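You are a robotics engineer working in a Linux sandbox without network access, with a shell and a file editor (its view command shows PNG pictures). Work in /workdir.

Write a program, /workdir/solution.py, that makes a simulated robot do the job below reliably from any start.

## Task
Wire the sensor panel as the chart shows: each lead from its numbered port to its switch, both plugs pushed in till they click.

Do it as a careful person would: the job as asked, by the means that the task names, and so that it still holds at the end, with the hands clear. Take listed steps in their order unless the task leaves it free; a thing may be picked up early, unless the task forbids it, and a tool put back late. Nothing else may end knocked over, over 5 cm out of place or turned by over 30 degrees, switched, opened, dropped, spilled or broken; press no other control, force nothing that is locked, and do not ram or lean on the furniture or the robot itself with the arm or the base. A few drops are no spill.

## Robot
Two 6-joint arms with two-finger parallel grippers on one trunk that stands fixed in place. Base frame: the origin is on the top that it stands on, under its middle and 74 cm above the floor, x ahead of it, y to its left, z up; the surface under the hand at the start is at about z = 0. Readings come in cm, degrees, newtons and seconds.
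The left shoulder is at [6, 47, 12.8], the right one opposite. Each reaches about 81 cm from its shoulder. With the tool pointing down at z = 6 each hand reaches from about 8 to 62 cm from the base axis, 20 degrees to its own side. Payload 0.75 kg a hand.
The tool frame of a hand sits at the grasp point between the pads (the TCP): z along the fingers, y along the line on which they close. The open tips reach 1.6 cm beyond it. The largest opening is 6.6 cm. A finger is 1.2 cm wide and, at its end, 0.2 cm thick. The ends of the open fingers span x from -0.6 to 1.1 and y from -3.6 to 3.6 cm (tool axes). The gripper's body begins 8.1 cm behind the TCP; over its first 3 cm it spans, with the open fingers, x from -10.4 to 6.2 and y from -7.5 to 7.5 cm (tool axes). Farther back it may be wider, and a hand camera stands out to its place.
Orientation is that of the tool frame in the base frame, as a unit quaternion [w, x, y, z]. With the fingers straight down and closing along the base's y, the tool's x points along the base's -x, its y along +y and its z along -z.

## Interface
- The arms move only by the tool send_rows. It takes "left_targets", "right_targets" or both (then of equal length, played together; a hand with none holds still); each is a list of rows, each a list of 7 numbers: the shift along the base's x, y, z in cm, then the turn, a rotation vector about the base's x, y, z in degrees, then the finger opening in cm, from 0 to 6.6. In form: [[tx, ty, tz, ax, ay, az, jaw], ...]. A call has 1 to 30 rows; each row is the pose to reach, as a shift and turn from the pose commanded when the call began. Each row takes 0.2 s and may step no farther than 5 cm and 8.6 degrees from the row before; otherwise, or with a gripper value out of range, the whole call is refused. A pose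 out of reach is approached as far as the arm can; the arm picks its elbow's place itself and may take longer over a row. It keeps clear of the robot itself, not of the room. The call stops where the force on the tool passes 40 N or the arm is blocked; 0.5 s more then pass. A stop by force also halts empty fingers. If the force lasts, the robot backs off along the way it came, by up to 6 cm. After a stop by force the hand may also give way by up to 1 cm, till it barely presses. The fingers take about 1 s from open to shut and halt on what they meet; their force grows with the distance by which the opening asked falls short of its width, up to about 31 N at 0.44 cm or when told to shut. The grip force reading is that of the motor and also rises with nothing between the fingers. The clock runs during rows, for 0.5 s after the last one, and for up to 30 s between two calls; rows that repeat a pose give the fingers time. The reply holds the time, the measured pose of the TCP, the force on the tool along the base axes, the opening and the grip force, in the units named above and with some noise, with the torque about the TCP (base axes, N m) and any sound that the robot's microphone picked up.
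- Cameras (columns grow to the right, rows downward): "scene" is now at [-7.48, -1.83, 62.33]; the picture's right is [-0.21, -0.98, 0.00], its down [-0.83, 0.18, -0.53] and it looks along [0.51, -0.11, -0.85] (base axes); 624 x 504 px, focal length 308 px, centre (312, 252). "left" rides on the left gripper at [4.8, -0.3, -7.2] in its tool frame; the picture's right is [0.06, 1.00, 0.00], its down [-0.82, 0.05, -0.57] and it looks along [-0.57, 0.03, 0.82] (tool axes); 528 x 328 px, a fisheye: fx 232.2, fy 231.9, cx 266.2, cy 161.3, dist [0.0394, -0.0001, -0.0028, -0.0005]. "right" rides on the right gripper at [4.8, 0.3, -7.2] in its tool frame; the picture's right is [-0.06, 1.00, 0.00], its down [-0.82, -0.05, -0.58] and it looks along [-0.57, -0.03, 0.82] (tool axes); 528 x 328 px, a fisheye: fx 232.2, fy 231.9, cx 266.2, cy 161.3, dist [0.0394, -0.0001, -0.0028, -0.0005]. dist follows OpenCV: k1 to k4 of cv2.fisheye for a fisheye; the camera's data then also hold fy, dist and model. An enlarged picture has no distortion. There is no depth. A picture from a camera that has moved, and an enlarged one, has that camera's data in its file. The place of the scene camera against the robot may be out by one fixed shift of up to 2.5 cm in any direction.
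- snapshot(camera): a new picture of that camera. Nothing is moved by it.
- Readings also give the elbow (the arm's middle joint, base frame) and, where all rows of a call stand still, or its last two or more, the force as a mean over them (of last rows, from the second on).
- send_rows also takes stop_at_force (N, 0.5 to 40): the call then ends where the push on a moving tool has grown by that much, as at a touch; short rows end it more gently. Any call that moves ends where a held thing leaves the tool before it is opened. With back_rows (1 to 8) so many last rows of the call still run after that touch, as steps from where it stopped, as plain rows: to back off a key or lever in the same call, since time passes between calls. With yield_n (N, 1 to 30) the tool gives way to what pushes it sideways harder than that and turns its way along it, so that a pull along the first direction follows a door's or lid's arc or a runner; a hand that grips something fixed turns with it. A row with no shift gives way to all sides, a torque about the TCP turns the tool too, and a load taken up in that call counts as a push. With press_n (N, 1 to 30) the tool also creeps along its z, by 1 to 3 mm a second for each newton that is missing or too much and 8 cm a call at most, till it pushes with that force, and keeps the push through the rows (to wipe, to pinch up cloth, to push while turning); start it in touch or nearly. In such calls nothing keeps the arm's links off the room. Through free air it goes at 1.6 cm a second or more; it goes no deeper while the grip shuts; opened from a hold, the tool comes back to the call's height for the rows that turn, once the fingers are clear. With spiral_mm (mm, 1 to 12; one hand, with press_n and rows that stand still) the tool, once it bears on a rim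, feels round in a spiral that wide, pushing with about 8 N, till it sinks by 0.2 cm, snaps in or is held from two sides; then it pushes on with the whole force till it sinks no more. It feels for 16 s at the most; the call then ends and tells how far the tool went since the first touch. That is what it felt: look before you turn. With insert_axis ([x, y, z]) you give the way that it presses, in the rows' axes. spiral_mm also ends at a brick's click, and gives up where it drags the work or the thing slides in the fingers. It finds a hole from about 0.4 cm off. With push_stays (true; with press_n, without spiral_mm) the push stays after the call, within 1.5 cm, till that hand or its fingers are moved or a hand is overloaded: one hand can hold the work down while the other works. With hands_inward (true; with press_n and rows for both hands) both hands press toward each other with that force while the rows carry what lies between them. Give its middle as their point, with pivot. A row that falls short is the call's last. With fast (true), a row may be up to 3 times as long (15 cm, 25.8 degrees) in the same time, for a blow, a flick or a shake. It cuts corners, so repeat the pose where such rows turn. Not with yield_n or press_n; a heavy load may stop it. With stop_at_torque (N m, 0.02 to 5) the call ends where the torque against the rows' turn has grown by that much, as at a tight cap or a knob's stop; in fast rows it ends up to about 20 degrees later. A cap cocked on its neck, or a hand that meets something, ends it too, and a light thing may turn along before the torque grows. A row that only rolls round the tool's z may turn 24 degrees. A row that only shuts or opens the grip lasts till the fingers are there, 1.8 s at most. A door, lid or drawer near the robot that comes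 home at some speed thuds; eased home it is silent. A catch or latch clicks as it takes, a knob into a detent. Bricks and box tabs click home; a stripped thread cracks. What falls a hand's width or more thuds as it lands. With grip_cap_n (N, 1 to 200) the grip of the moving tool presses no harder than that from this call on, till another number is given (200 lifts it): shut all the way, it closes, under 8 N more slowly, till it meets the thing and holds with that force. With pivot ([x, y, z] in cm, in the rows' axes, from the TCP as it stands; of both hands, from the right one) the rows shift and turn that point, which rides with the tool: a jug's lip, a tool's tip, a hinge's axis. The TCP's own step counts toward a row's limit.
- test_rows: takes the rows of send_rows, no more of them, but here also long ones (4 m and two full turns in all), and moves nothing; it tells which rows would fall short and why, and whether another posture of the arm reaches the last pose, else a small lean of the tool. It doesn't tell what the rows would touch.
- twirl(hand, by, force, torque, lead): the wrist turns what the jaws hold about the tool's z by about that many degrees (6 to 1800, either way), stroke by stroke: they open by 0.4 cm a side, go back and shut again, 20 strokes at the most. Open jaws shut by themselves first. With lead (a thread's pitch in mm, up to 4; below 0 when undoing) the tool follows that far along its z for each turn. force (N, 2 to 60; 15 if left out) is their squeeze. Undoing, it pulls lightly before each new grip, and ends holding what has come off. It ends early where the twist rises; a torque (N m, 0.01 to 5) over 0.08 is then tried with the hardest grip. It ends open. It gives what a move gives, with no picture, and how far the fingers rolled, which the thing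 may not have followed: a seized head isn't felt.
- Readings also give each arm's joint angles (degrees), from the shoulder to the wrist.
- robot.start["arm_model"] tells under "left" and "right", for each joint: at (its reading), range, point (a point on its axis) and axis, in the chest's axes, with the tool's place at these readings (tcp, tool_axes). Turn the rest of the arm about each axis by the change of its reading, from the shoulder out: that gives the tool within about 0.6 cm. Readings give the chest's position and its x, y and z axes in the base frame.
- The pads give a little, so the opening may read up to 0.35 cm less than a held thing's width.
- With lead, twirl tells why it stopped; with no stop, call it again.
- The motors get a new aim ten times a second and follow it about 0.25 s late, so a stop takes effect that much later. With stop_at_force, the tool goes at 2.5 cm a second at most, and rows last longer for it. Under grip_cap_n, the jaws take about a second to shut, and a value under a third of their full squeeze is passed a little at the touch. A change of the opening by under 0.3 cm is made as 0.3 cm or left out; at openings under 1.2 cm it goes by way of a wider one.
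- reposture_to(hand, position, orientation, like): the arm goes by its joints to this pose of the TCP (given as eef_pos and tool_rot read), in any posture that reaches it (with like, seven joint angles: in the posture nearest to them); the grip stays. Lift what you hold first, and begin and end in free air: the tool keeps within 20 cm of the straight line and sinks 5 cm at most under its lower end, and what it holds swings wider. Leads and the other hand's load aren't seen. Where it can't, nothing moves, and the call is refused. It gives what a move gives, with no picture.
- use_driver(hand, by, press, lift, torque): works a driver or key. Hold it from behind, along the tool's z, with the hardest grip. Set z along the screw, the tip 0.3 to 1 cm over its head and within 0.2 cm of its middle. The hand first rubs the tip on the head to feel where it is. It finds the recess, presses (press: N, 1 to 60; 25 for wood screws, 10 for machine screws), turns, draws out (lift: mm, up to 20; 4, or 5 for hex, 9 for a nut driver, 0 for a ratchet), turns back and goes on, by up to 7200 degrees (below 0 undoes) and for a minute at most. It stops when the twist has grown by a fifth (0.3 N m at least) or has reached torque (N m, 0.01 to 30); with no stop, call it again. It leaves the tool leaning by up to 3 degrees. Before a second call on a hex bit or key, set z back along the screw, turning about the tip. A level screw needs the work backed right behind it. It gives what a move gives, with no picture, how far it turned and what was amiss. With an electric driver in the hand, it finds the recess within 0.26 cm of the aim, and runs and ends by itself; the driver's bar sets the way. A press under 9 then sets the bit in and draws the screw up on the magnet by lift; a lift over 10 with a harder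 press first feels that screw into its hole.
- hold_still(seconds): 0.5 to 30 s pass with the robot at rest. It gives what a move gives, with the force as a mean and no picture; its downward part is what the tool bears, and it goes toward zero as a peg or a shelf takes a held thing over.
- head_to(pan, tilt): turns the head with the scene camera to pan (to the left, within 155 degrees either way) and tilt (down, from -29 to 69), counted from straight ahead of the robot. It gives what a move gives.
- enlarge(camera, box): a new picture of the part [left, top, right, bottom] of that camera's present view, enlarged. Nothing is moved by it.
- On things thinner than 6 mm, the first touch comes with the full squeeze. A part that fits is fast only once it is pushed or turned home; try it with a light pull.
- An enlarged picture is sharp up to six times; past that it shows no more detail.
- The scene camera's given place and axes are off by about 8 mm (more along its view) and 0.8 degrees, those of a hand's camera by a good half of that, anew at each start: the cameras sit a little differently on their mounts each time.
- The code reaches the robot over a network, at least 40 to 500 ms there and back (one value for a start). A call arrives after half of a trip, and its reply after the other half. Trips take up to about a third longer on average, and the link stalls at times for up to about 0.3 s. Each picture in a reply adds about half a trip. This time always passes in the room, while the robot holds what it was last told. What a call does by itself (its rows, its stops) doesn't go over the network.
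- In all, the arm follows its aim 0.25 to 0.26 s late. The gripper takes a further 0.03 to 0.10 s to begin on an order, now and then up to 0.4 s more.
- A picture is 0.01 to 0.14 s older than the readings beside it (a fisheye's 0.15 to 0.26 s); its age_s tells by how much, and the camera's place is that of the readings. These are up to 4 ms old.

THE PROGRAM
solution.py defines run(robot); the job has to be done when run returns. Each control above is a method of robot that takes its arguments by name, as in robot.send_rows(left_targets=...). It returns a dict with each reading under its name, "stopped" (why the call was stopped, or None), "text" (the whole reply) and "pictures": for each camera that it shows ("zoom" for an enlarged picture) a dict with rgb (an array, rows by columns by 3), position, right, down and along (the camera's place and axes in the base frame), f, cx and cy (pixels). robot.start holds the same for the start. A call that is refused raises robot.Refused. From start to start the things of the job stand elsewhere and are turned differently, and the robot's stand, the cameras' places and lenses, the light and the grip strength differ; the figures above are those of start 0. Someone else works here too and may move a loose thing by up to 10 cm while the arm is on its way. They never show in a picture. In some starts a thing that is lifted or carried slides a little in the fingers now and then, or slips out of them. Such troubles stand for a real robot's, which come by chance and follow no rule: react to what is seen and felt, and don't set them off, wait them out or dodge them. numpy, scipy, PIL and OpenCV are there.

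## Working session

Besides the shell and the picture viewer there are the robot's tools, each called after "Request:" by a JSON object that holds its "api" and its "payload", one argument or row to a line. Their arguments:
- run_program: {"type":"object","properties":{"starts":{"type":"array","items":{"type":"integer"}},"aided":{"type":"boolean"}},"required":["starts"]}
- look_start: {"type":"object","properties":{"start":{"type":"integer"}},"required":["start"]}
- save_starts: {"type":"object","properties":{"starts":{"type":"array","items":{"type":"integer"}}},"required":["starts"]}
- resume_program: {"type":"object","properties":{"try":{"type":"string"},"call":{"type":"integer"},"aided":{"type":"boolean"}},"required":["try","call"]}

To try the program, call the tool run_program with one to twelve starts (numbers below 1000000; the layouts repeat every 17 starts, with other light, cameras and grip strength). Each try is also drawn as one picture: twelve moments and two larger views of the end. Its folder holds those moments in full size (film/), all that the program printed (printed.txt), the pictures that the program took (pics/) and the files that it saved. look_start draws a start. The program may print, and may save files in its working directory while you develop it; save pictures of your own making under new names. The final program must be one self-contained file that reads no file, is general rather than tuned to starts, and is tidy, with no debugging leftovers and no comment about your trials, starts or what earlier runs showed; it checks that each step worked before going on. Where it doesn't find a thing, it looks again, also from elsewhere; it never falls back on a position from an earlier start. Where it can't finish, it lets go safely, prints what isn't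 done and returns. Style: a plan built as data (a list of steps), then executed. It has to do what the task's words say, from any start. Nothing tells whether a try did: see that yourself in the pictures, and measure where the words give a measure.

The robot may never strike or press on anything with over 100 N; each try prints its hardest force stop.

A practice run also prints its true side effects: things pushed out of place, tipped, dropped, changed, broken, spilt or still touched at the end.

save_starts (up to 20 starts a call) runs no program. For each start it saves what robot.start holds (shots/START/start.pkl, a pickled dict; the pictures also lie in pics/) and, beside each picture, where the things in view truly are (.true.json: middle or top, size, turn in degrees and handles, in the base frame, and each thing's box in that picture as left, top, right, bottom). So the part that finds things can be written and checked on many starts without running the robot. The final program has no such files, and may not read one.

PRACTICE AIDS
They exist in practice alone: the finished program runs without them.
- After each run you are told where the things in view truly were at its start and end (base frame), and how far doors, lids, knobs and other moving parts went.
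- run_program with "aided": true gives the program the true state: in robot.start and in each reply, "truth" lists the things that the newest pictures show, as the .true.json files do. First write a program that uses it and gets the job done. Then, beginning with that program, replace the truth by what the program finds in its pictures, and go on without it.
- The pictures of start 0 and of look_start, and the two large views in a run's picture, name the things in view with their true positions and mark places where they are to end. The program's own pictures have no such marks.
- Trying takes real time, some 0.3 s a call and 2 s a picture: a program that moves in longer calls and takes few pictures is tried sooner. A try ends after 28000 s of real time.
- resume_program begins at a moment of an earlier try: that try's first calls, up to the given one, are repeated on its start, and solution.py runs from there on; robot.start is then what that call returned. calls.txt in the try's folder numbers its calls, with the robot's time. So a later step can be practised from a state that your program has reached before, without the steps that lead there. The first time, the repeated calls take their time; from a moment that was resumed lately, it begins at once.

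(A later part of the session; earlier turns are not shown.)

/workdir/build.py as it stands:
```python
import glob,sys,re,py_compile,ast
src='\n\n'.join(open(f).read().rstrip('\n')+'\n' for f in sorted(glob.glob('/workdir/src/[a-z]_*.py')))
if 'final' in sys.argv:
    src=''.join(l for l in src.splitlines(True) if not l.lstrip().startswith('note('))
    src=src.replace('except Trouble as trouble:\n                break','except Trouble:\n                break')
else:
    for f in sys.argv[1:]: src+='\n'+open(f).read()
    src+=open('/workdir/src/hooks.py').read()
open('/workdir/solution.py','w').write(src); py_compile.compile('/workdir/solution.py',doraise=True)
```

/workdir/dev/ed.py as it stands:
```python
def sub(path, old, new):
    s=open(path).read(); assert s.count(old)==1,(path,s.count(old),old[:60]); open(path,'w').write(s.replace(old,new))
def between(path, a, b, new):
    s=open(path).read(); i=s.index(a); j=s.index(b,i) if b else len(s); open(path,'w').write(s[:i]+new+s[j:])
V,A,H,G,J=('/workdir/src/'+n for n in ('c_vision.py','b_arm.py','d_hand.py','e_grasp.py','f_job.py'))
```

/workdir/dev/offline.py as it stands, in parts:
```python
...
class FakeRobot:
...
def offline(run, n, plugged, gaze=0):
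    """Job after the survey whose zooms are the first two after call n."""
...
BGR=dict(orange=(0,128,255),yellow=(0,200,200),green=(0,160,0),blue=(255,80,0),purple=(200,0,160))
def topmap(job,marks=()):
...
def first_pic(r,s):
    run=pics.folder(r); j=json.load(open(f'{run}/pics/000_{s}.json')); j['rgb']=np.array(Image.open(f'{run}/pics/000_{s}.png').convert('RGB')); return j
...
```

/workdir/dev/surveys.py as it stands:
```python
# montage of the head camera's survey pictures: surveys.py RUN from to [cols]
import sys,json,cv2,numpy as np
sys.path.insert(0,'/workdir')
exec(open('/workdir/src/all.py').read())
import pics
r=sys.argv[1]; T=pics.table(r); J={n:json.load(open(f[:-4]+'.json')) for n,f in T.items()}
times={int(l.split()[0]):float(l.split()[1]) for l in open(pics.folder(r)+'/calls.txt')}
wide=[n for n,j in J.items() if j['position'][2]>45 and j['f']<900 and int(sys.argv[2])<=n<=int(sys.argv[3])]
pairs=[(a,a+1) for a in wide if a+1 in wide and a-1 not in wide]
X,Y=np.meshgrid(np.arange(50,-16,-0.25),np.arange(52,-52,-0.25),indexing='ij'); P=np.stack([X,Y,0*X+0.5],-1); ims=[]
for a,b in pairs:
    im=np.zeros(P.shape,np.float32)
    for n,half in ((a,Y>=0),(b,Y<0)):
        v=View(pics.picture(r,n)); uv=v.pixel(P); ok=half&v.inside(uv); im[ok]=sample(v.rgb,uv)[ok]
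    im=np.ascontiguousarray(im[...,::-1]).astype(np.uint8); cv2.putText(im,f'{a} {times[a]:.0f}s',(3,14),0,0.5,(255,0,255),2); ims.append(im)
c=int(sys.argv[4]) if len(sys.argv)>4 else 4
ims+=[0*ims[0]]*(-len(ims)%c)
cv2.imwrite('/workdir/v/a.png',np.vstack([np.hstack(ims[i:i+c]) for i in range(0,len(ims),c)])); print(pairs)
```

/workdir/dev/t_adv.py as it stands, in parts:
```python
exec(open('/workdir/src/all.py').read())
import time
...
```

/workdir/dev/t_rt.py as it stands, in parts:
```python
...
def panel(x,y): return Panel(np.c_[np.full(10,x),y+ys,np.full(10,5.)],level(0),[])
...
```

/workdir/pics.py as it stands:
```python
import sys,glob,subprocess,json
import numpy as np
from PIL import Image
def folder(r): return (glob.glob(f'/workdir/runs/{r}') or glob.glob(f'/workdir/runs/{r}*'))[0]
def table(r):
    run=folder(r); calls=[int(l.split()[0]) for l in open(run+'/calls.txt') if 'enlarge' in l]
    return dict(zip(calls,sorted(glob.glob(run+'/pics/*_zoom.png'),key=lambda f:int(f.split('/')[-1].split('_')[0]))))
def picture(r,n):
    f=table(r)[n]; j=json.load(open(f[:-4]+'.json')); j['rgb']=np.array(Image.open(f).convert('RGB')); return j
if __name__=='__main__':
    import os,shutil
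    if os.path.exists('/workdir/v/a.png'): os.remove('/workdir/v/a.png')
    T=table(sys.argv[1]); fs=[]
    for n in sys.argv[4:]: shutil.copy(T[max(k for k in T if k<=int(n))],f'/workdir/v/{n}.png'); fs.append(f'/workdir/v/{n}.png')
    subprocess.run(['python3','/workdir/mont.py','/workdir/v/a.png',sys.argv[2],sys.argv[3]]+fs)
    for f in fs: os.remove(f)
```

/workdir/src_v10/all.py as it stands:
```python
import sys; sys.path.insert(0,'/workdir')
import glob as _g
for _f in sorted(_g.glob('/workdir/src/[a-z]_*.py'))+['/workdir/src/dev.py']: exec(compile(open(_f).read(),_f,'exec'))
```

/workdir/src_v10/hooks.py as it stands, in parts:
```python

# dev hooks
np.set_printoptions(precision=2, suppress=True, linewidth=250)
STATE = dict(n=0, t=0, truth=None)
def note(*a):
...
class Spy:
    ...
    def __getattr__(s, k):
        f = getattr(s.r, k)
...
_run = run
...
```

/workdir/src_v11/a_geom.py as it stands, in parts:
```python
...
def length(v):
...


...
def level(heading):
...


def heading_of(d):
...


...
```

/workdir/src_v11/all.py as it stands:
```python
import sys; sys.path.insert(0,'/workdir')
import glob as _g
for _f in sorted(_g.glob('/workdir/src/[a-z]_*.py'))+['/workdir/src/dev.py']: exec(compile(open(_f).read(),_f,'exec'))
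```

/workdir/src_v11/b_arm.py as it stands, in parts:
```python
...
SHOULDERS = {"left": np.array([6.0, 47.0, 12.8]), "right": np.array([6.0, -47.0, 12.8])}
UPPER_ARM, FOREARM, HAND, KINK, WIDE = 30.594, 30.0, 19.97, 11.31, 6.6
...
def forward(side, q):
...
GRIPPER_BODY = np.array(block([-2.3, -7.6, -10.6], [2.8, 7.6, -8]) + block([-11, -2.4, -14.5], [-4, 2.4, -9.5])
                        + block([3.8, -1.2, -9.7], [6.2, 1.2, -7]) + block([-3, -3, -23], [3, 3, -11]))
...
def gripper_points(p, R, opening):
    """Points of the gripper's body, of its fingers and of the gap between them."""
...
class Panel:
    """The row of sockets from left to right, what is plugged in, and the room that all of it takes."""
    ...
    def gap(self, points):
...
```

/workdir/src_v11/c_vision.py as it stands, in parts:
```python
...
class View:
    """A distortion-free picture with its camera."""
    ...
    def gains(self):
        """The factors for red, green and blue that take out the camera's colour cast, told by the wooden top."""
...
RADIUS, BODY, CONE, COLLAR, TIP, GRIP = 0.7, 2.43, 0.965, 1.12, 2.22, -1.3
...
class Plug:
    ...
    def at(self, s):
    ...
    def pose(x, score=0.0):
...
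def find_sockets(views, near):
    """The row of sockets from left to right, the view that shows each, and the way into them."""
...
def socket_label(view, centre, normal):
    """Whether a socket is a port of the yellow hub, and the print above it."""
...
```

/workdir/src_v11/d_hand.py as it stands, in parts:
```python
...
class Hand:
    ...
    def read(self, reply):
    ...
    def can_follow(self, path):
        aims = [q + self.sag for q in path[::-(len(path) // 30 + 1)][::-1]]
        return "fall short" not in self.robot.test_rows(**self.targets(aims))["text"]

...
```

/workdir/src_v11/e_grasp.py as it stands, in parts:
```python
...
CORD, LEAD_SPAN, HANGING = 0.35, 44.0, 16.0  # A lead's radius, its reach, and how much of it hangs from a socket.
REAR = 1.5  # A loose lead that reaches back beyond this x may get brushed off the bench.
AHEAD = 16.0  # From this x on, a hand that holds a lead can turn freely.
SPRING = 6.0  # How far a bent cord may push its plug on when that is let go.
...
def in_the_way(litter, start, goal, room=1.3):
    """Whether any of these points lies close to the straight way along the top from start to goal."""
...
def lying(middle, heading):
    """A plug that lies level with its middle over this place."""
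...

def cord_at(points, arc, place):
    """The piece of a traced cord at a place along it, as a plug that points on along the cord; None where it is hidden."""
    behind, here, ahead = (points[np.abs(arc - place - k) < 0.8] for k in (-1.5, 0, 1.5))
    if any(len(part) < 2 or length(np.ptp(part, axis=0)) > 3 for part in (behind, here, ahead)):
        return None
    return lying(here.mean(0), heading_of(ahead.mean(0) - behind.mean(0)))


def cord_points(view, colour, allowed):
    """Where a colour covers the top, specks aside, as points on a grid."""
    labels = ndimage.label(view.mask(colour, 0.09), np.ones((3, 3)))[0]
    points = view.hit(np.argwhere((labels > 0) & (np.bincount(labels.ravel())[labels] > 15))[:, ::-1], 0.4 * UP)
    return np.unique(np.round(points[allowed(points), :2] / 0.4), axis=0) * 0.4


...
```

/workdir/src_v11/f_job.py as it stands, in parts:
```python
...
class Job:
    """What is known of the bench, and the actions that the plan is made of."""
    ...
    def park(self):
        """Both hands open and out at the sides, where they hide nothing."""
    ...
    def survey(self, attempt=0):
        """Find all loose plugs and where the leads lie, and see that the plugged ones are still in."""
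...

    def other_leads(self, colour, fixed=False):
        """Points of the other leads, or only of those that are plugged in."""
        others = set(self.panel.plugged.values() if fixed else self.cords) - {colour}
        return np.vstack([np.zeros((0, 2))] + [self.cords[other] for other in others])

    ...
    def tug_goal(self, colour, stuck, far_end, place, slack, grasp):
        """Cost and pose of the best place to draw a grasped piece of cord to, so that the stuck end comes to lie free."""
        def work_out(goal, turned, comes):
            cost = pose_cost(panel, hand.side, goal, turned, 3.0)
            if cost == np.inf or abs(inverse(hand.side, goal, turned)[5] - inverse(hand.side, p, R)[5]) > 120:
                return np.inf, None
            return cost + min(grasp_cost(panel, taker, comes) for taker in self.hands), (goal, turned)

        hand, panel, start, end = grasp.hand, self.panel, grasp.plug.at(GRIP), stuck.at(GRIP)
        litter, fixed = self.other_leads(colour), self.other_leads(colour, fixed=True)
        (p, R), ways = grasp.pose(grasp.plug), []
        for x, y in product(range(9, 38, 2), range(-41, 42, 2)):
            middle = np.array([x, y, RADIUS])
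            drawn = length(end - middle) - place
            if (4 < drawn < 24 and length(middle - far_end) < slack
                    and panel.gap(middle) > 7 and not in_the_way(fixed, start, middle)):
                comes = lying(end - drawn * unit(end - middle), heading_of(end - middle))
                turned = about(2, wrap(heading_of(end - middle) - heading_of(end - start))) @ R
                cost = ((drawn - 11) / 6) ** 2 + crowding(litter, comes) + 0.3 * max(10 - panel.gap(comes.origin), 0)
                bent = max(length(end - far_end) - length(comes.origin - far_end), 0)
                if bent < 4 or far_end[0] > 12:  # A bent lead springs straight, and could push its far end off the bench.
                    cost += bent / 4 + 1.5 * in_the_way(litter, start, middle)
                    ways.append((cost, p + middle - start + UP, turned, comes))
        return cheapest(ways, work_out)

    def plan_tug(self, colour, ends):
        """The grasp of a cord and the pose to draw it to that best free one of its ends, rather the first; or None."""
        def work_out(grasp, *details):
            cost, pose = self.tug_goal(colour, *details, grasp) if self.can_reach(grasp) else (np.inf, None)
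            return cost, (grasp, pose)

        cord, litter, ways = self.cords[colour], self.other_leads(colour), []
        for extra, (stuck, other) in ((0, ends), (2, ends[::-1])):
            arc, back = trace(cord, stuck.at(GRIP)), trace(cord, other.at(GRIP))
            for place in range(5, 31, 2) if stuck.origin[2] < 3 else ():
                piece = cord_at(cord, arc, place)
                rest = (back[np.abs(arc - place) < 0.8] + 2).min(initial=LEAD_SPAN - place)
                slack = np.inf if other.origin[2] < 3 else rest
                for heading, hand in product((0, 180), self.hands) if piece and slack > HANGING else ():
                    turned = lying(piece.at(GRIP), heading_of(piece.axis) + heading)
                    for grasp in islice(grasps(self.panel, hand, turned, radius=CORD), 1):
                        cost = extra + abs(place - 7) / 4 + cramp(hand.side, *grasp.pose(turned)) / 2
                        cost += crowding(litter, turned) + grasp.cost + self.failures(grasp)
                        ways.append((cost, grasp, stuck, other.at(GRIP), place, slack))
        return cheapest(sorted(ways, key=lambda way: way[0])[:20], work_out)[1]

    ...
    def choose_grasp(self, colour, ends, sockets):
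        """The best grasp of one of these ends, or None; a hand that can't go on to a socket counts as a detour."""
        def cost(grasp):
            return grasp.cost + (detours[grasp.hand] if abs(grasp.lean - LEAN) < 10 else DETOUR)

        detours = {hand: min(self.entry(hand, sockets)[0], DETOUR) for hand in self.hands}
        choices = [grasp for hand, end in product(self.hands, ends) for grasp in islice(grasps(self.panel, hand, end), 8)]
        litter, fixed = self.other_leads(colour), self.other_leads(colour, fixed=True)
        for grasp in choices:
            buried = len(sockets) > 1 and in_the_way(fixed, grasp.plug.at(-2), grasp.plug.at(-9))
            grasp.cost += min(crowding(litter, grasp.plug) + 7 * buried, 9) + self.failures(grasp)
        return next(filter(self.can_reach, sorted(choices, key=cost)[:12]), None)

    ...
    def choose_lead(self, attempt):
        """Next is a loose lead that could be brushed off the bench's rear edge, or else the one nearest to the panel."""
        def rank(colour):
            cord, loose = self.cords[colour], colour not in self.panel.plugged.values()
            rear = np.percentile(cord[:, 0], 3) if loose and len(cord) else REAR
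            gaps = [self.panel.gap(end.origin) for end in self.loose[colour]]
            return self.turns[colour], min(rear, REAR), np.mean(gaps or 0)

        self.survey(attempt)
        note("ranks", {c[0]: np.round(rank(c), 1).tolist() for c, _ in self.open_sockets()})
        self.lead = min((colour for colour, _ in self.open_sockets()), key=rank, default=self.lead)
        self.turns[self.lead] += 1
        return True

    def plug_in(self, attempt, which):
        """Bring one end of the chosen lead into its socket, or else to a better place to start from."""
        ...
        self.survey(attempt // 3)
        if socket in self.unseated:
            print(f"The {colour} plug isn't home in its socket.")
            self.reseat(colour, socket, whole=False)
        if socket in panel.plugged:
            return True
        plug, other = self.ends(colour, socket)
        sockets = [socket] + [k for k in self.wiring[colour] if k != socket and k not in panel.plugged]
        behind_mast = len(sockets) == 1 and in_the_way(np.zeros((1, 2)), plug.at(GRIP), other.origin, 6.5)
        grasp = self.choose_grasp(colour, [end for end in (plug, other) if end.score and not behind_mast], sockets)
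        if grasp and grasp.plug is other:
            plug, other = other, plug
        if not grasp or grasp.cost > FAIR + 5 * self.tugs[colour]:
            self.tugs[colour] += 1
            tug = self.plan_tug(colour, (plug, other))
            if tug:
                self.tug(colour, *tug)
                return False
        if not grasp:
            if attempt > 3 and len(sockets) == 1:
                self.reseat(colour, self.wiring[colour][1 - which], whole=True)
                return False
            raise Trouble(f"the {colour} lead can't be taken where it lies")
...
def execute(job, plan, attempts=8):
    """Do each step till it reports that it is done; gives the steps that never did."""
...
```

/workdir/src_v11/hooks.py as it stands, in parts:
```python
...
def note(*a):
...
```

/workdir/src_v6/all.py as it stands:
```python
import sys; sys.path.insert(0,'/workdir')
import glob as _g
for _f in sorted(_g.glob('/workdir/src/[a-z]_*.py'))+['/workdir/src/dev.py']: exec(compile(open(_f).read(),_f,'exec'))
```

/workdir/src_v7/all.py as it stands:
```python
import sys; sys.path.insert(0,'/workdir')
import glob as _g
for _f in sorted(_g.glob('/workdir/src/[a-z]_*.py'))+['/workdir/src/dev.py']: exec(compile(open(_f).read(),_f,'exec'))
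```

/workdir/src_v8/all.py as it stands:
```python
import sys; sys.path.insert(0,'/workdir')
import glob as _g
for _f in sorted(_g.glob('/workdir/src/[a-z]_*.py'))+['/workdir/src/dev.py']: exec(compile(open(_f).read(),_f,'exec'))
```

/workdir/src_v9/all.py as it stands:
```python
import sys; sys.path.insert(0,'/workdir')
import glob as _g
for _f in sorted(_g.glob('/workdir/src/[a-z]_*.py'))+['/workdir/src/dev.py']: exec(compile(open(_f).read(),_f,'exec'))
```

```bash
cd /workdir && cat > dev/t_mast.py <<'EOF'
exec(open('/workdir/src/all.py').read())
import re
D=pickle.load(open('runs/064_start14/mast.pkl','rb'))
print(Counter(re.sub(r'[-\d.]+','#',t)[:170] for *_,t in D).most_common(6))
bad=np.array(['fall short' in t for *_,t in D]); print(bad.mean())
def feats(side,p,R,op,aims):
    g=gripper_points(p,R,WIDE); body=p+GRIPPER_BODY@R.T
    allp=min(np.linalg.norm(gripper_points(*forward(side,q),WIDE)[:,:2],axis=1).min() for q in aims)
    w=p-HAND*R[:,2]
    return np.linalg.norm(g[:,:2],axis=1).min(),np.linalg.norm(body[:,:2],axis=1).min(),allp,length(w[:2]),length(p[:2])
F=np.array([feats(*d[:5]) for d in D])
for k,n in enumerate(['all','body','path','wrist','tcp']):
    edges=np.arange(3,16,1.0)
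    print(n,' '.join(f'{a:.0f}:{bad[(F[:,k]>=a)&(F[:,k]<a+1)].sum()}/{((F[:,k]>=a)&(F[:,k]<a+1)).sum()}' for a in edges))
for d in [d for d,b in zip(D,bad) if b][:4]: print(d[5][:400])
EOF
python3 dev/t_mast.py
```

```text
[('every row is in reach', 420), ("left hand would fall short: row # (row #: the arm would meet the robot's body; short by # cm and # degrees; no clear posture reaches the last pose from here; it does with", 9), ("right hand would fall short: row # (row #: the arm would meet the robot's body; short by # cm and # degrees; no clear posture reaches the last pose from here; it does wit", 5), ("left hand would fall short: row #, # (row #: the arm would meet the robot's body; short by # cm and # degrees; no clear posture reaches the last pose from here; it does w", 4), ("left hand would fall short: row #, # (row #: the arm would meet the robot's body; short by # cm and # degrees; another posture of the arm reaches the last pose)", 2), ("left hand would fall short: row #, # (row #: the arm would meet the robot's body; short by # cm and # degrees; no clear posture reaches the last pose from here)", 2)]
0.06666666666666667
all 3:8/29 4:13/78 5:9/71 6:0/72 7:0/66 8:0/50 9:0/40 10:0/44 11:0/0 12:0/0 13:0/0 14:0/0 15:0/0
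body 3:8/29 4:11/75 5:9/70 6:0/67 7:1/66 8:1/52 9:0/42 10:0/41 11:0/3 12:0/4 13:0/1 14:0/0 15:0/0
path 3:9/51 4:10/66 5:1/75 6:2/63 7:0/62 8:0/52 9:0/36 10:0/27 11:0/2 12:0/1 13:0/0 14:0/0 15:0/0
wrist 3:0/0 4:0/0 5:0/0 6:0/0 7:1/2 8:0/11 9:1/15 10:2/10 11:1/21 12:1/25 13:6/32 14:4/37 15:5/31
tcp 3:0/0 4:0/0 5:0/0 6:0/1 7:2/10 8:5/15 9:11/37 10:3/33 11:7/46 12:1/60 13:1/64 14:0/45 15:0/45
right hand would fall short: row 22 (row 22: the arm would meet the robot's body; short by 1.1 cm and 0.0 degrees; no clear posture reaches the last pose from here; it does with the tool turned by [-10.0, 10.0, -4.0] degrees about the base axes)
left hand would fall short: row 19 (row 19: the arm would meet the robot's body; short by 0.8 cm and 0.0 degrees; no clear posture reaches the last pose from here; it does with the tool turned by [2.0, 15.0, -3.0] degrees about the base axes)
right hand would fall short: row 20 (row 20: the arm would meet the robot's body; short by 0.4 cm and 0.0 degrees; no clear posture reaches the last pose from here; it does with the tool turned by [-5.0, 12.0, 7.0] degrees about the base axes)
left hand would fall short: row 20, 21 (row 20: the arm would meet the robot's body; short by 1.9 cm and 0.0 degrees; no clear posture reaches the last pose from here; it does with the tool turned by [12.0, 6.0, -7.0] degrees about the base axes)
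```

```bash
cd /workdir && cat > /tmp/e1.py <<'EOF'
exec(open('dev/ed.py').read())
sub(G,'''AHEAD = 16.0''','''MAST, FOOT = np.zeros((1, 2)), 6.0  # A cord that comes this close to the mast may have slid under its foot.
AHEAD = 16.0''')
s=open(G).read()
a=s.index('def cord_at('); b=s.index('def cord_points(')
s=s[:a]+'''def cord_pieces(points, arc):
    """Plainly seen pieces of a traced cord with their places along it, as plugs that point on along the cord."""
    for place in range(5, 31, 2):
        band = np.abs(arc - place) < 2.3
        strands = connected_components(cdist(points[band], points[band]) < 1.3)[1] if band.any() else []
        for strand in set(strands):
            behind, here, ahead = (points[band][(strands == strand) & (np.abs(arc[band] - place - k) < 0.8)]
                                   for k in (-1.5, 0, 1.5))
            if all(len(part) > 1 and length(np.ptp(part, axis=0)) < 3 for part in (behind, here, ahead)):
                yield place, lying(here.mean(0), heading_of(ahead.mean(0) - behind.mean(0)))


'''+s[b:]
open(G,'w').write(s)
sub(J,'''    def plan_tug(self, colour, ends):
        """The grasp of a cord and the pose to draw it to that best free one of its ends, rather the first; or None."""''',
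'''    def plan_tug(self, colour, ends, wanted):
        """The grasp of a cord and the pose to draw it to that best free one of the wanted ends, rather the first; or None."""''')
sub(J,'''            for place in range(5, 31, 2) if stuck.origin[2] < 3 else ():
                piece = cord_at(cord, arc, place)
''','''            for place, piece in cord_pieces(cord, arc) if any(stuck is end for end in wanted) else ():
''')
sub(J,'''if piece and slack > HANGING else ():''','''if slack > HANGING else ():''')
sub(J,'''                    cost += bent / 4 + 1.5 * in_the_way(litter, start, middle)
''','''                    cost += bent / 4 + 1.5 * in_the_way(litter, start, middle)
                    cost += 9 * in_the_way(MAST, end, middle, min(FOOT, length(end[:2]) - 0.5))
''')
sub(J,'''        behind_mast = len(sockets) == 1 and in_the_way(np.zeros((1, 2)), plug.at(GRIP), other.origin, 6.5)
        grasp = self.choose_grasp(colour, [end for end in (plug, other) if end.score and not behind_mast], sockets)
''','''        wanted = self.pinned(colour, (plug, other)) or (plug, other)[:len(sockets)]
        behind_mast = len(sockets) == 1 and in_the_way(MAST, plug.at(GRIP), other.origin, 6.5)
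        grasp = self.choose_grasp(colour, [end for end in wanted if end.score and not behind_mast], sockets)
''')
sub(J,'''self.plan_tug(colour, (plug, other))''','''self.plan_tug(colour, (plug, other), wanted)''')
sub(J,'''    def other_leads(self''','''    def pinned(self, colour, ends):
        """The ends that lie behind the mast with the cord under its foot: a pull at the other end would jam them there."""
        under = cdist(self.cords[colour], MAST).min() < FOOT
        return [end for end in ends if under and end.origin[0] < 3 and self.tugs[colour] % 5 < 4]

    def other_leads(self''')
sub(J,'''sorted(choices, key=cost)[:12]), None)''','''sorted(choices, key=cost)), None)''')
sub(J,'''        """Next is a loose lead that could be brushed off the bench's rear edge, or else the one nearest to the panel."""
        def rank(colour):
            cord, loose = self.cords[colour], colour not in self.panel.plugged.values()
            rear = np.percentile(cord[:, 0], 3) if loose and len(cord) else REAR
            gaps = [self.panel.gap(end.origin) for end in self.loose[colour]]
            return self.turns[colour], min(rear, REAR), np.mean(gaps or 0)
''','''        """Next is a loose lead that could be brushed off the bench or under the mast, else the one nearest to the panel."""
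        def rank(colour):
            cord, loose = self.cords[colour], colour not in self.panel.plugged.values()
            room = np.minimum(cord[:, 0] - REAR, np.linalg.norm(cord, axis=1) - FOOT - 3.5)
            gaps = [self.panel.gap(end.origin) for end in self.loose[colour]]
            return self.turns[colour], min(np.percentile(room, 3), 0) if loose and len(cord) else 0, np.mean(gaps or 0)
''')
EOF
python3 /tmp/e1.py && cat > dev/t3006.py <<'EOF'
exec(open('/workdir/dev/offline.py').read())
import time
r='062_start3006'
g=View(first_pic(r,'scene')).gains()
vs=[View(pics.picture(r,k),0,g) for k in (18,19)]
found,normal=find_sockets(vs,np.array([36,-3,7.]))
S=np.array([c for c,_ in found])
def reach(g):
    p,R=g.pose(g.plug); return np.linalg.norm(gripper_points(p,R,WIDE)[:,:2],axis=1).min()>STRICT
def state(n,plugged,shift):
    job=Job(FakeRobot()); job.wiring=dict(orange=(1,2),green=(7,3),yellow=(0,4),purple=(9,5),blue=(8,6))
    job.panel=Panel(S+shift,normal,None); job.panel.plugged=dict(plugged)
    views=[View(pics.picture(r,k),shift,g) for k in (n,n+1)]
    job.park=lambda:None; job.turn_head=lambda g:None; job.first_gaze=0; job.zoom=lambda a,b:views.pop(0); job.can_reach=reach; job.check_seating=lambda measure:None
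    job.survey(1); job.survey=lambda a=0:True; return job
shift=np.array([33.9-S[:,0].mean(),0,0]); ims=[]
full={1:'orange',2:'orange',7:'green',3:'green',9:'purple',5:'purple'}
class Stop(Exception): pass
for n,pl in ((31,{}),(414,full),(460,full),(490,full),(961,{**full,8:'blue',6:'blue'})):
  for STRICT in (0,7.5):
    job=state(n,pl,shift); job.choose_lead(0); print(n,STRICT,LAST[-1][1]); marks=[]
    def tug(c,gr,pose): print('   tug',gr.hand.side,gr.plug.at(GRIP),round(gr.cost,1),'to',pose[0]); marks.extend([gr.plug.at(GRIP),pose[0]]); raise Stop
    def pick(c,gr,wary): print('   pick',gr.hand.side,gr.plug.at(GRIP),gr.skew,gr.lean,gr.roll,round(gr.cost,1)); marks.append(gr.plug.at(GRIP)); raise Stop
    job.tug,job.pick=tug,pick; t=time.time()
    try: job.plug_in(0,0)
    except Stop: pass
    except Trouble as e: print('   !!',e)
    print('   t',round(time.time()-t,1))
    im=topmap(job,marks); im=np.vstack([im,np.full((60,620,3),255,np.uint8)])
    for c,pts in job.cords.items():
        for p in pts: cv2.circle(im,(int(310-6*p[1]),int(320-6*p[0])),1,BGR[c],-1)
    cv2.circle(im,(310,320),27,(0,0,0)); ims.append(im)
cv2.imwrite('/workdir/v/a.png',np.vstack([np.hstack(ims[k::2][1:4]) for k in (0,1)]))
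EOF
python3 dev/t3006.py
```

```text
31 0 {'o': [0.0, 0.0, 14.9], 'g': [0.0, 0.0, 4.7], 'y': [0.0, -3.1, 26.2], 'p': [0.0, 0.0, 5.1], 'b': [0.0, 0.0, 18.7]}
   pick left [ 5.24 13.81  0.7 ] 20 22 0 3.5
   t 0.2
31 7.5 {'o': [0.0, 0.0, 14.9], 'g': [0.0, 0.0, 4.7], 'y': [0.0, -3.1, 26.2], 'p': [0.0, 0.0, 5.1], 'b': [0.0, 0.0, 18.7]}
   tug right [  9.3  -19.05   0.7 ] 1.2 to [ 13.05 -14.74   2.74]
   t 4.5
414 0 {'y': [0.0, -8.7, 33.3], 'b': [0.0, 0.0, 18.2]}
   tug left [-3.67  6.22  0.7 ] 10.3 to [ 8.81 15.34  2.57]
   t 1.6
414 7.5 {'y': [0.0, -8.7, 33.3], 'b': [0.0, 0.0, 18.2]}
   !! the yellow lead can't be taken where it lies
   t 1.3
460 0 {'y': [0.0, -10.3, 32.0], 'b': [0.0, 0.0, 18.2]}
   tug left [-4.62  8.13  0.7 ] 7.3 to [ 8.86 21.24  2.62]
   t 1.6
460 7.5 {'y': [0.0, -10.3, 32.0], 'b': [0.0, 0.0, 18.2]}
   !! the yellow lead can't be taken where it lies
   t 1.5
490 0 {'y': [0.0, -6.0, 32.5], 'b': [0.0, 0.0, 18.1]}
   tug left [6.44 2.76 0.7 ] 5.3 to [ 9.36 13.13  2.57]
   t 0.8
490 7.5 {'y': [0.0, -6.0, 32.5], 'b': [0.0, 0.0, 18.1]}
   !! the yellow lead can't be taken where it lies
   t 0.6
961 0 {'y': [0.0, -6.7, 34.2]}
   pick right [-4.58 -8.63  0.7 ] -10 12 -15 15.1
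   t 0.4
961 7.5 {'y': [0.0, -6.7, 34.2]}
   !! the yellow lead can't be taken where it lies
   t 0.3
```

View /workdir/v/a.png

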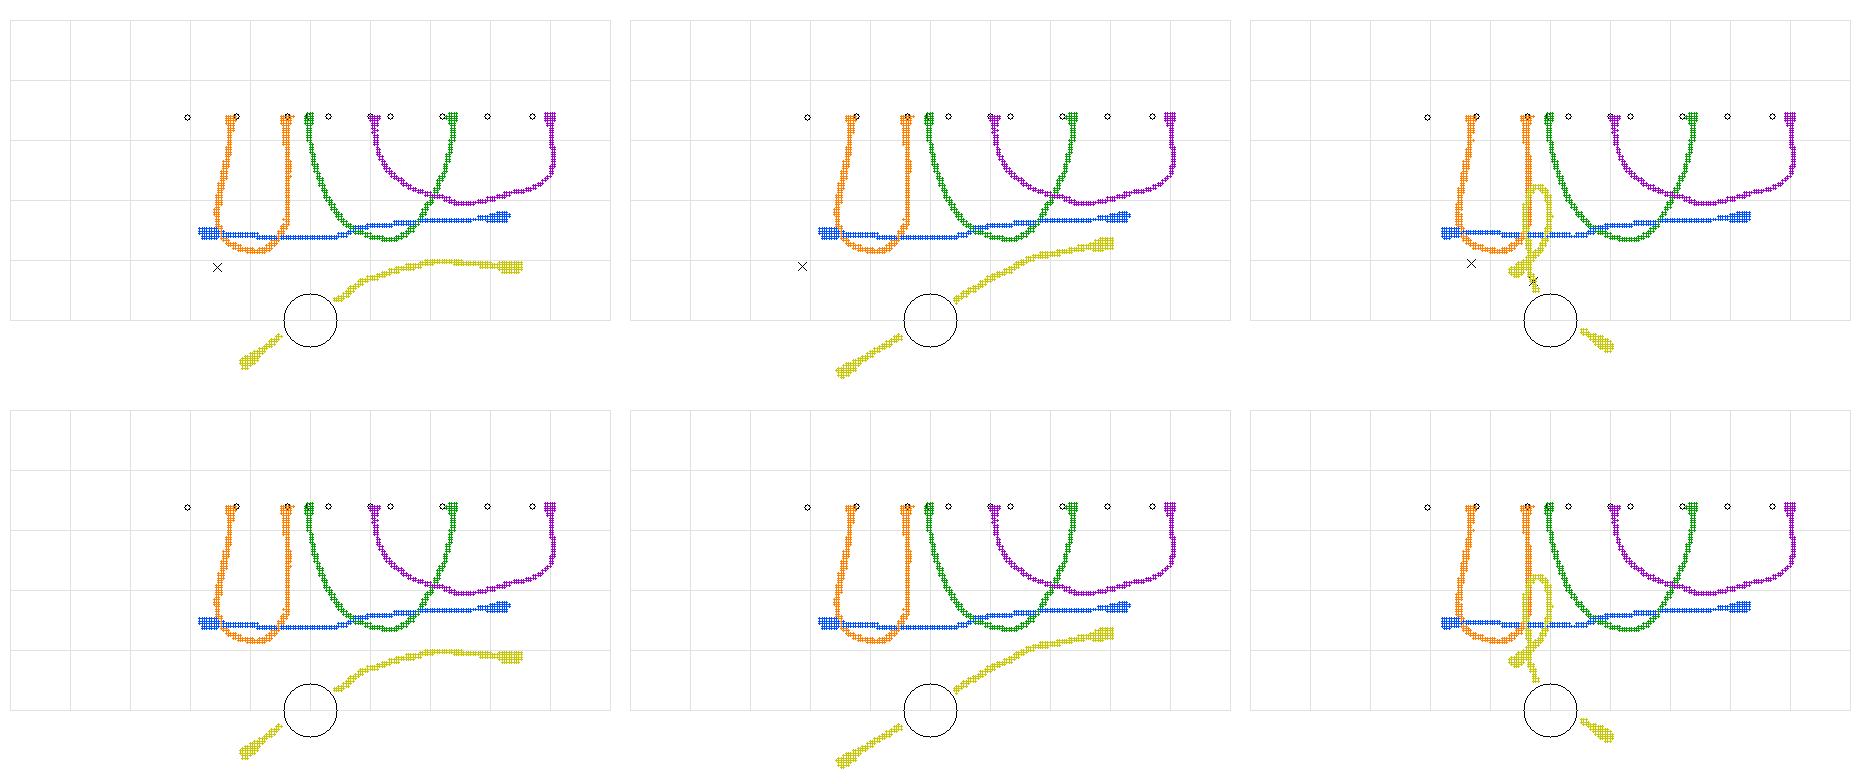

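```bash
cd /workdir && cat > dev/mkresume.py <<'EOF'
# mkresume.py RUN FACE_X "PLUGGED" COLOUR -> dev/x9.py: goes on with a job from a moment of an earlier try
exec(open('/workdir/dev/offline.py').read())
import base64,zlib
r=sys.argv[1]; g=View(first_pic(r,'scene')).gains()
n=[int(l.split()[0]) for l in open(pics.folder(r)+'/calls.txt') if 'snapshot' in l][0]
vs=[View(pics.picture(r,k),0,g) for k in (n+1,n+2)]
found,normal=find_sockets(vs,np.array([float(sys.argv[2])+2,-3,7.]))
labels=[socket_label(v,c,normal) for c,v in found]; S=np.array([c for c,_ in found]); assert len(S)==10
blob=base64.b64encode(zlib.compress(pickle.dumps((S,normal,labels,g,{s:View(first_pic(r,s)).gains() for s in SHOULDERS})))).decode()
open('/workdir/dev/x9.py','w').write(f'''
def run(robot):
    import base64,zlib,pickle
    S,normal,labels,g,gs=pickle.loads(zlib.decompress(base64.b64decode("{blob}")))
    robot.start.setdefault("pictures", {{}})
    for s in ("left", "right", "scene"):
        robot.start["pictures"][s] = robot.snapshot(camera=s)["pictures"][s]
    job = Job(robot); job.scene_gains=g; job.first_gaze=0
    for h in job.hands: h.gains=gs[h.side]
    execute(job,[(Job.calibrate,)])
    job.wiring=dict(orange=(1,2),green=(7,3),yellow=(0,4),purple=(9,5),blue=(8,6))
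    job.panel=Panel(S,normal,labels); job.panel.plugged={{k:c for c in {sys.argv[3].split()} for k in job.wiring[c]}}
    execute(job,[(Job.measure_panel,)])
    reach=job.can_reach
    def spy(grasp):
        ok=reach(grasp); p,R=grasp.pose(grasp.plug)
        note("      reach",ok,grasp.hand.side,p,round(heading_of(grasp.plug.axis)),grasp.skew,grasp.lean,grasp.roll,round(grasp.cost,1),np.linalg.norm(gripper_points(p,R,WIDE)[:,:2],axis=1).min())
        return ok
    job.can_reach=spy
    job.lead="{sys.argv[4]}"
    execute(job,[(Job.plug_in,0),(Job.plug_in,1)],attempts=int({sys.argv[5]}))
    job.survey()
''')
EOF
python3 dev/mkresume.py 062_start3006 33.9 "orange green purple" yellow 6 && python3 build.py dev/x9.py && wc -c dev/x9.py
```

```text
783788 dev/x9.py
```

Request:
{"api": "resume_program", "payload": {
  "try": "062_start3006",
  "call": 489,
  "aided": true
}}

```text
start 3006: the program ran to its end; ended at 860 s after 154 calls; force stops 1, the hardest at 40 N; side effects: none; picture: runs/065_start3006/film.png
truly, at the start (base frame, cm): orange lead middle [19.8, 1.3, 0.3]; orange plug middle [19.6, 25.8, 0.7], turned 4.0 degrees; orange plug middle [19.8, -23.2, 0.7], turned 177.0 degrees; green lead middle [29.7, -13.4, 0.4]; green plug middle [27.8, 10.9, 0.7], turned 180.0 degrees; green plug middle [31.8, -37.7, 0.7], turned 6.0 degrees; yellow lead middle [8.6, -10.0, 0.3]; yellow plug middle [6.0, 14.3, 0.7], turned 9.0 degrees; yellow plug middle [11.0, -34.4, 0.7], turned -178.0 degrees; purple lead middle [29.7, 1.5, 0.3]; purple plug middle [29.9, 26.0, 0.7], turned 2.0 degrees; purple plug middle [28.9, -22.9, 0.7], turned 175.0 degrees; blue lead middle [15.8, -7.0, 0.3]; blue plug middle [15.1, 17.5, 0.7], turned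 178.0 degrees; blue plug middle [16.8, -31.5, 0.7], turned 5.0 degrees; wiring chart middle [55.9, -0.5, 17.3], turned -78.0 degrees
truly, at the end (base frame, cm): orange lead middle [20.0, 8.2, 2.5]; orange plug middle [32.8, 12.0, 5.0], turned -88.0 degrees; orange plug middle [32.8, 3.5, 5.0], turned -91.0 degrees; green lead middle [20.7, -11.4, 2.7]; green plug middle [32.8, -22.0, 5.0], turned 88.0 degrees; green plug middle [32.8, 0.1, 5.0], turned 90.0 degrees; yellow lead middle [24.1, 11.1, 3.6]; yellow plug middle [32.8, -3.3, 5.0], turned 87.0 degrees; yellow plug middle [32.8, 20.0, 5.0], turned -99.0 degrees; purple lead middle [23.0, -25.1, 2.7]; purple plug middle [32.8, -10.1, 5.0], turned -90.0 degrees; purple plug middle [32.7, -37.0, 5.0], turned -93.0 degrees; blue lead middle [16.5, -7.5, 0.3]; blue plug middle [15.8, 17.0, 0.7], turned 145.0 degrees; blue plug middle [17.7, -32.0, 0.7], turned 89.0 degrees
```

```bash
cd /workdir && grep -vE "place |touch|ring|push|calibrate|\*\*|seat|hold|down|shut|held" runs/065_start3006/log.txt | cut -c1-170 | head -70; python3 dev/surveys.py 065_start3006 489 2000 5
```

```text
[18] == measure_panel 0
[21]    socket [-2.1  -5.49  0.53] 4 0.95
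[26]    socket [-1.92  2.44  0.17] 4 0.95
[26]    socket [-2.41 -7.52 -0.15] 6 0.98
[28] scene shift [-2.14 -0.59  0.  ] [array([-2.12, -0.35,  0.53]), array([-2.17, -0.82,  0.01])]
[28] == plug_in 0 0
[28] == plug yellow 0
[35] survey {'y': [(0, -28, -137, 1.0), (0, 6, -87, 0.94)], 'b': [(17, -32, -86, 1.0), (15, 16, 93, 0.95)]}
[36]       reach True right [ -0.24 -27.58   1.64] -137 0 28 0 2.2 16.94
[36] pick yellow right 0 28 0 2.2 gap 34.4
[40]    seen [ -0.66 -27.51   1.29] -141 1 1.0 0.81 shift [0.71 0.98 0.  ]
[43]    seen [ -0.67 -27.37   1.21] -141 1 0.85
[48] insert yellow 4 right 0
[50]    advance [  0.4  -25.97  25.88]
[56]    socket [ 0.18 -0.01  0.  ] 4 0.98
[99] == plug_in 0 1
[99] == plug yellow 0
[105] survey {'y': [(16, 3, 66, 0.99)], 'b': [(17, -32, -85, 0.99), (15, 16, 93, 0.93)]}
[106]       reach True left [16.38  2.79  1.64] 66 0 28 0 3.6 6.48
[106] pick yellow left 0 28 0 3.6 gap 17.5
[109]    seen [16.9   3.62  1.55] 61 -18 1.0 0.83 shift [-0.15 -0.39  0.  ]
[112]    seen [16.83  3.76  1.69] 61 -19 0.84
[117] insert yellow 0 left 0
[121]    socket [-0.16 -0.16 -0.27] 0 0.72
[143] == plug_in 1 0
[143] == plug yellow 4
[149] survey {'b': [(17, -32, -85, 1.0), (15, 16, 94, 0.96)]}
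[154] survey {'b': [(17, -32, -85, 1.0), (15, 16, 94, 0.96)]}
[154] end t 855.6Traceback (most recent call last):
  File "/workdir/dev/surveys.py", line 17, in <module>
    ims+=[0*ims[0]]*(-len(ims)%c)
            ~~~^^^
IndexError: list index out of range
```

View /workdir/v/a.png

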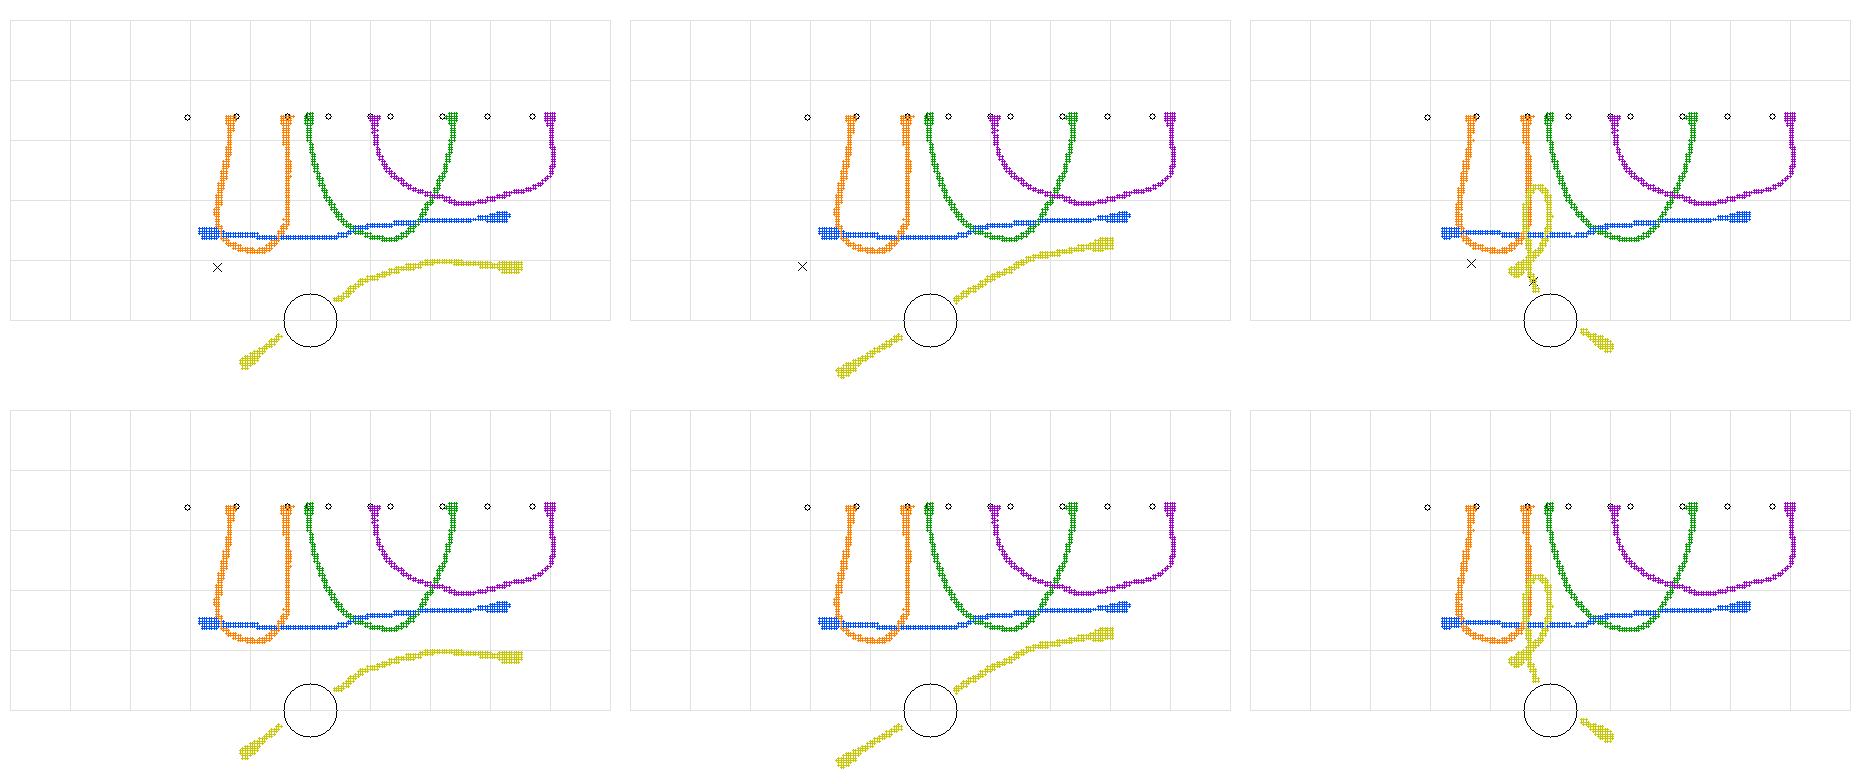

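```bash
cd /workdir && cat > dev/mkstates.py <<'EOF'
exec(open('/workdir/dev/t3006.py').read().split("class Stop")[0])
import base64,zlib
shift[1]=-0.6; out=[]
for n,pl in ((31,{}),(414,full),(460,full),(490,full),(961,{**full,8:'blue',6:'blue'})):
    job=state(n,pl,shift)
    out.append((n,job.panel.sockets,pl,job.cords,{c:[(e.origin,e.axis,e.score) for e in v] for c,v in job.loose.items()}))
blob=base64.b64encode(zlib.compress(pickle.dumps(out))).decode()
open('/workdir/dev/x10.py','w').write(f'''
def run(robot):
    import base64,zlib,pickle
    class Stop(Exception): pass
    for n,S,pl,cords,loose in pickle.loads(zlib.decompress(base64.b64decode("{blob}"))):
        if n==31: job=Job(robot); reach=job.can_reach
        job.wiring=dict(orange=(1,2),green=(7,3),yellow=(0,4),purple=(9,5),blue=(8,6))
        job.panel=Panel(S,level(0),None); job.panel.plugged=pl; job.cords=cords; job.loose={{c:[Plug(*e) for e in v] for c,v in loose.items()}}
        job.park(); job.survey=lambda a=0:True; job.lead="yellow"
        def spy(grasp):
            ok=reach(grasp); p,R=grasp.pose(grasp.plug)
            note("      reach",ok,grasp.hand.side,p,round(heading_of(grasp.plug.axis)),grasp.skew,grasp.lean,grasp.roll,round(grasp.cost,1),np.linalg.norm(gripper_points(p,R,WIDE)[:,:2],axis=1).min())
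            return ok
        job.can_reach=spy
        def tug(c,gr,pose): note('   TUG',gr.hand.side,gr.plug.at(GRIP),round(gr.cost,1),'to',pose[0]); raise Stop
        def pick(c,gr,wary): note('   PICK',gr.hand.side,gr.plug.at(GRIP),gr.skew,gr.lean,gr.roll,round(gr.cost,1)); raise Stop
        job.tug,job.pick=tug,pick
        for tugs in (0,4):
            note("STATE",n,tugs); job.tugs["yellow"]=tugs
            try: job.plug_in(0,0)
            except Stop: pass
            except Trouble as e: note('   !!',e)
''')
EOF
python3 dev/mkstates.py && python3 build.py dev/x10.py
```

```text
(no output)
```

Request:
{"api": "run_program", "payload": {
  "starts": [14],
  "aided": true
}}

```text
start 14: the program ran to its end; ended at 30 s after 70 calls; force stops 0; side effects: none; picture: runs/066_start14/film.png
truly, at the start (base frame, cm): orange lead middle [19.8, 1.3, 0.3]; orange plug middle [19.6, 25.8, 0.7], turned 4.0 degrees; orange plug middle [19.8, -23.2, 0.7], turned 177.0 degrees; green lead middle [29.7, -13.4, 0.4]; green plug middle [27.8, 10.9, 0.7], turned 180.0 degrees; green plug middle [31.8, -37.7, 0.7], turned 6.0 degrees; yellow lead middle [8.6, -10.0, 0.3]; yellow plug middle [6.0, 14.3, 0.7], turned 9.0 degrees; yellow plug middle [11.0, -34.4, 0.7], turned -178.0 degrees; purple lead middle [29.7, 1.5, 0.3]; purple plug middle [29.9, 26.0, 0.7], turned 2.0 degrees; purple plug middle [28.9, -22.9, 0.7], turned 175.0 degrees; blue lead middle [15.8, -7.0, 0.3]; blue plug middle [15.1, 17.5, 0.7], turned 178.0 degrees; blue plug middle [16.8, -31.5, 0.7], turned 5.0 degrees; wiring chart middle [55.9, -0.5, 17.3], turned -78.0 degrees
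truly, at the end (base frame, cm): orange lead middle [19.8, 1.3, 0.3]; orange plug middle [19.6, 25.8, 0.7], turned 4.0 degrees; orange plug middle [19.8, -23.2, 0.7], turned 177.0 degrees; green lead middle [29.7, -13.4, 0.4]; green plug middle [27.8, 10.9, 0.7], turned 180.0 degrees; green plug middle [31.8, -37.7, 0.7], turned 6.0 degrees; yellow lead middle [8.6, -10.0, 0.3]; yellow plug middle [6.0, 14.3, 0.7], turned 9.0 degrees; yellow plug middle [11.0, -34.4, 0.7], turned -178.0 degrees; purple lead middle [29.7, 1.5, 0.3]; purple plug middle [29.9, 26.0, 0.7], turned 2.0 degrees; purple plug middle [28.9, -22.9, 0.7], turned 175.0 degrees; blue lead middle [15.8, -7.0, 0.3]; blue plug middle [15.1, 17.5, 0.7], turned 178.0 degrees; blue plug middle [16.8, -31.5, 0.7], turned 5.0 degrees
```

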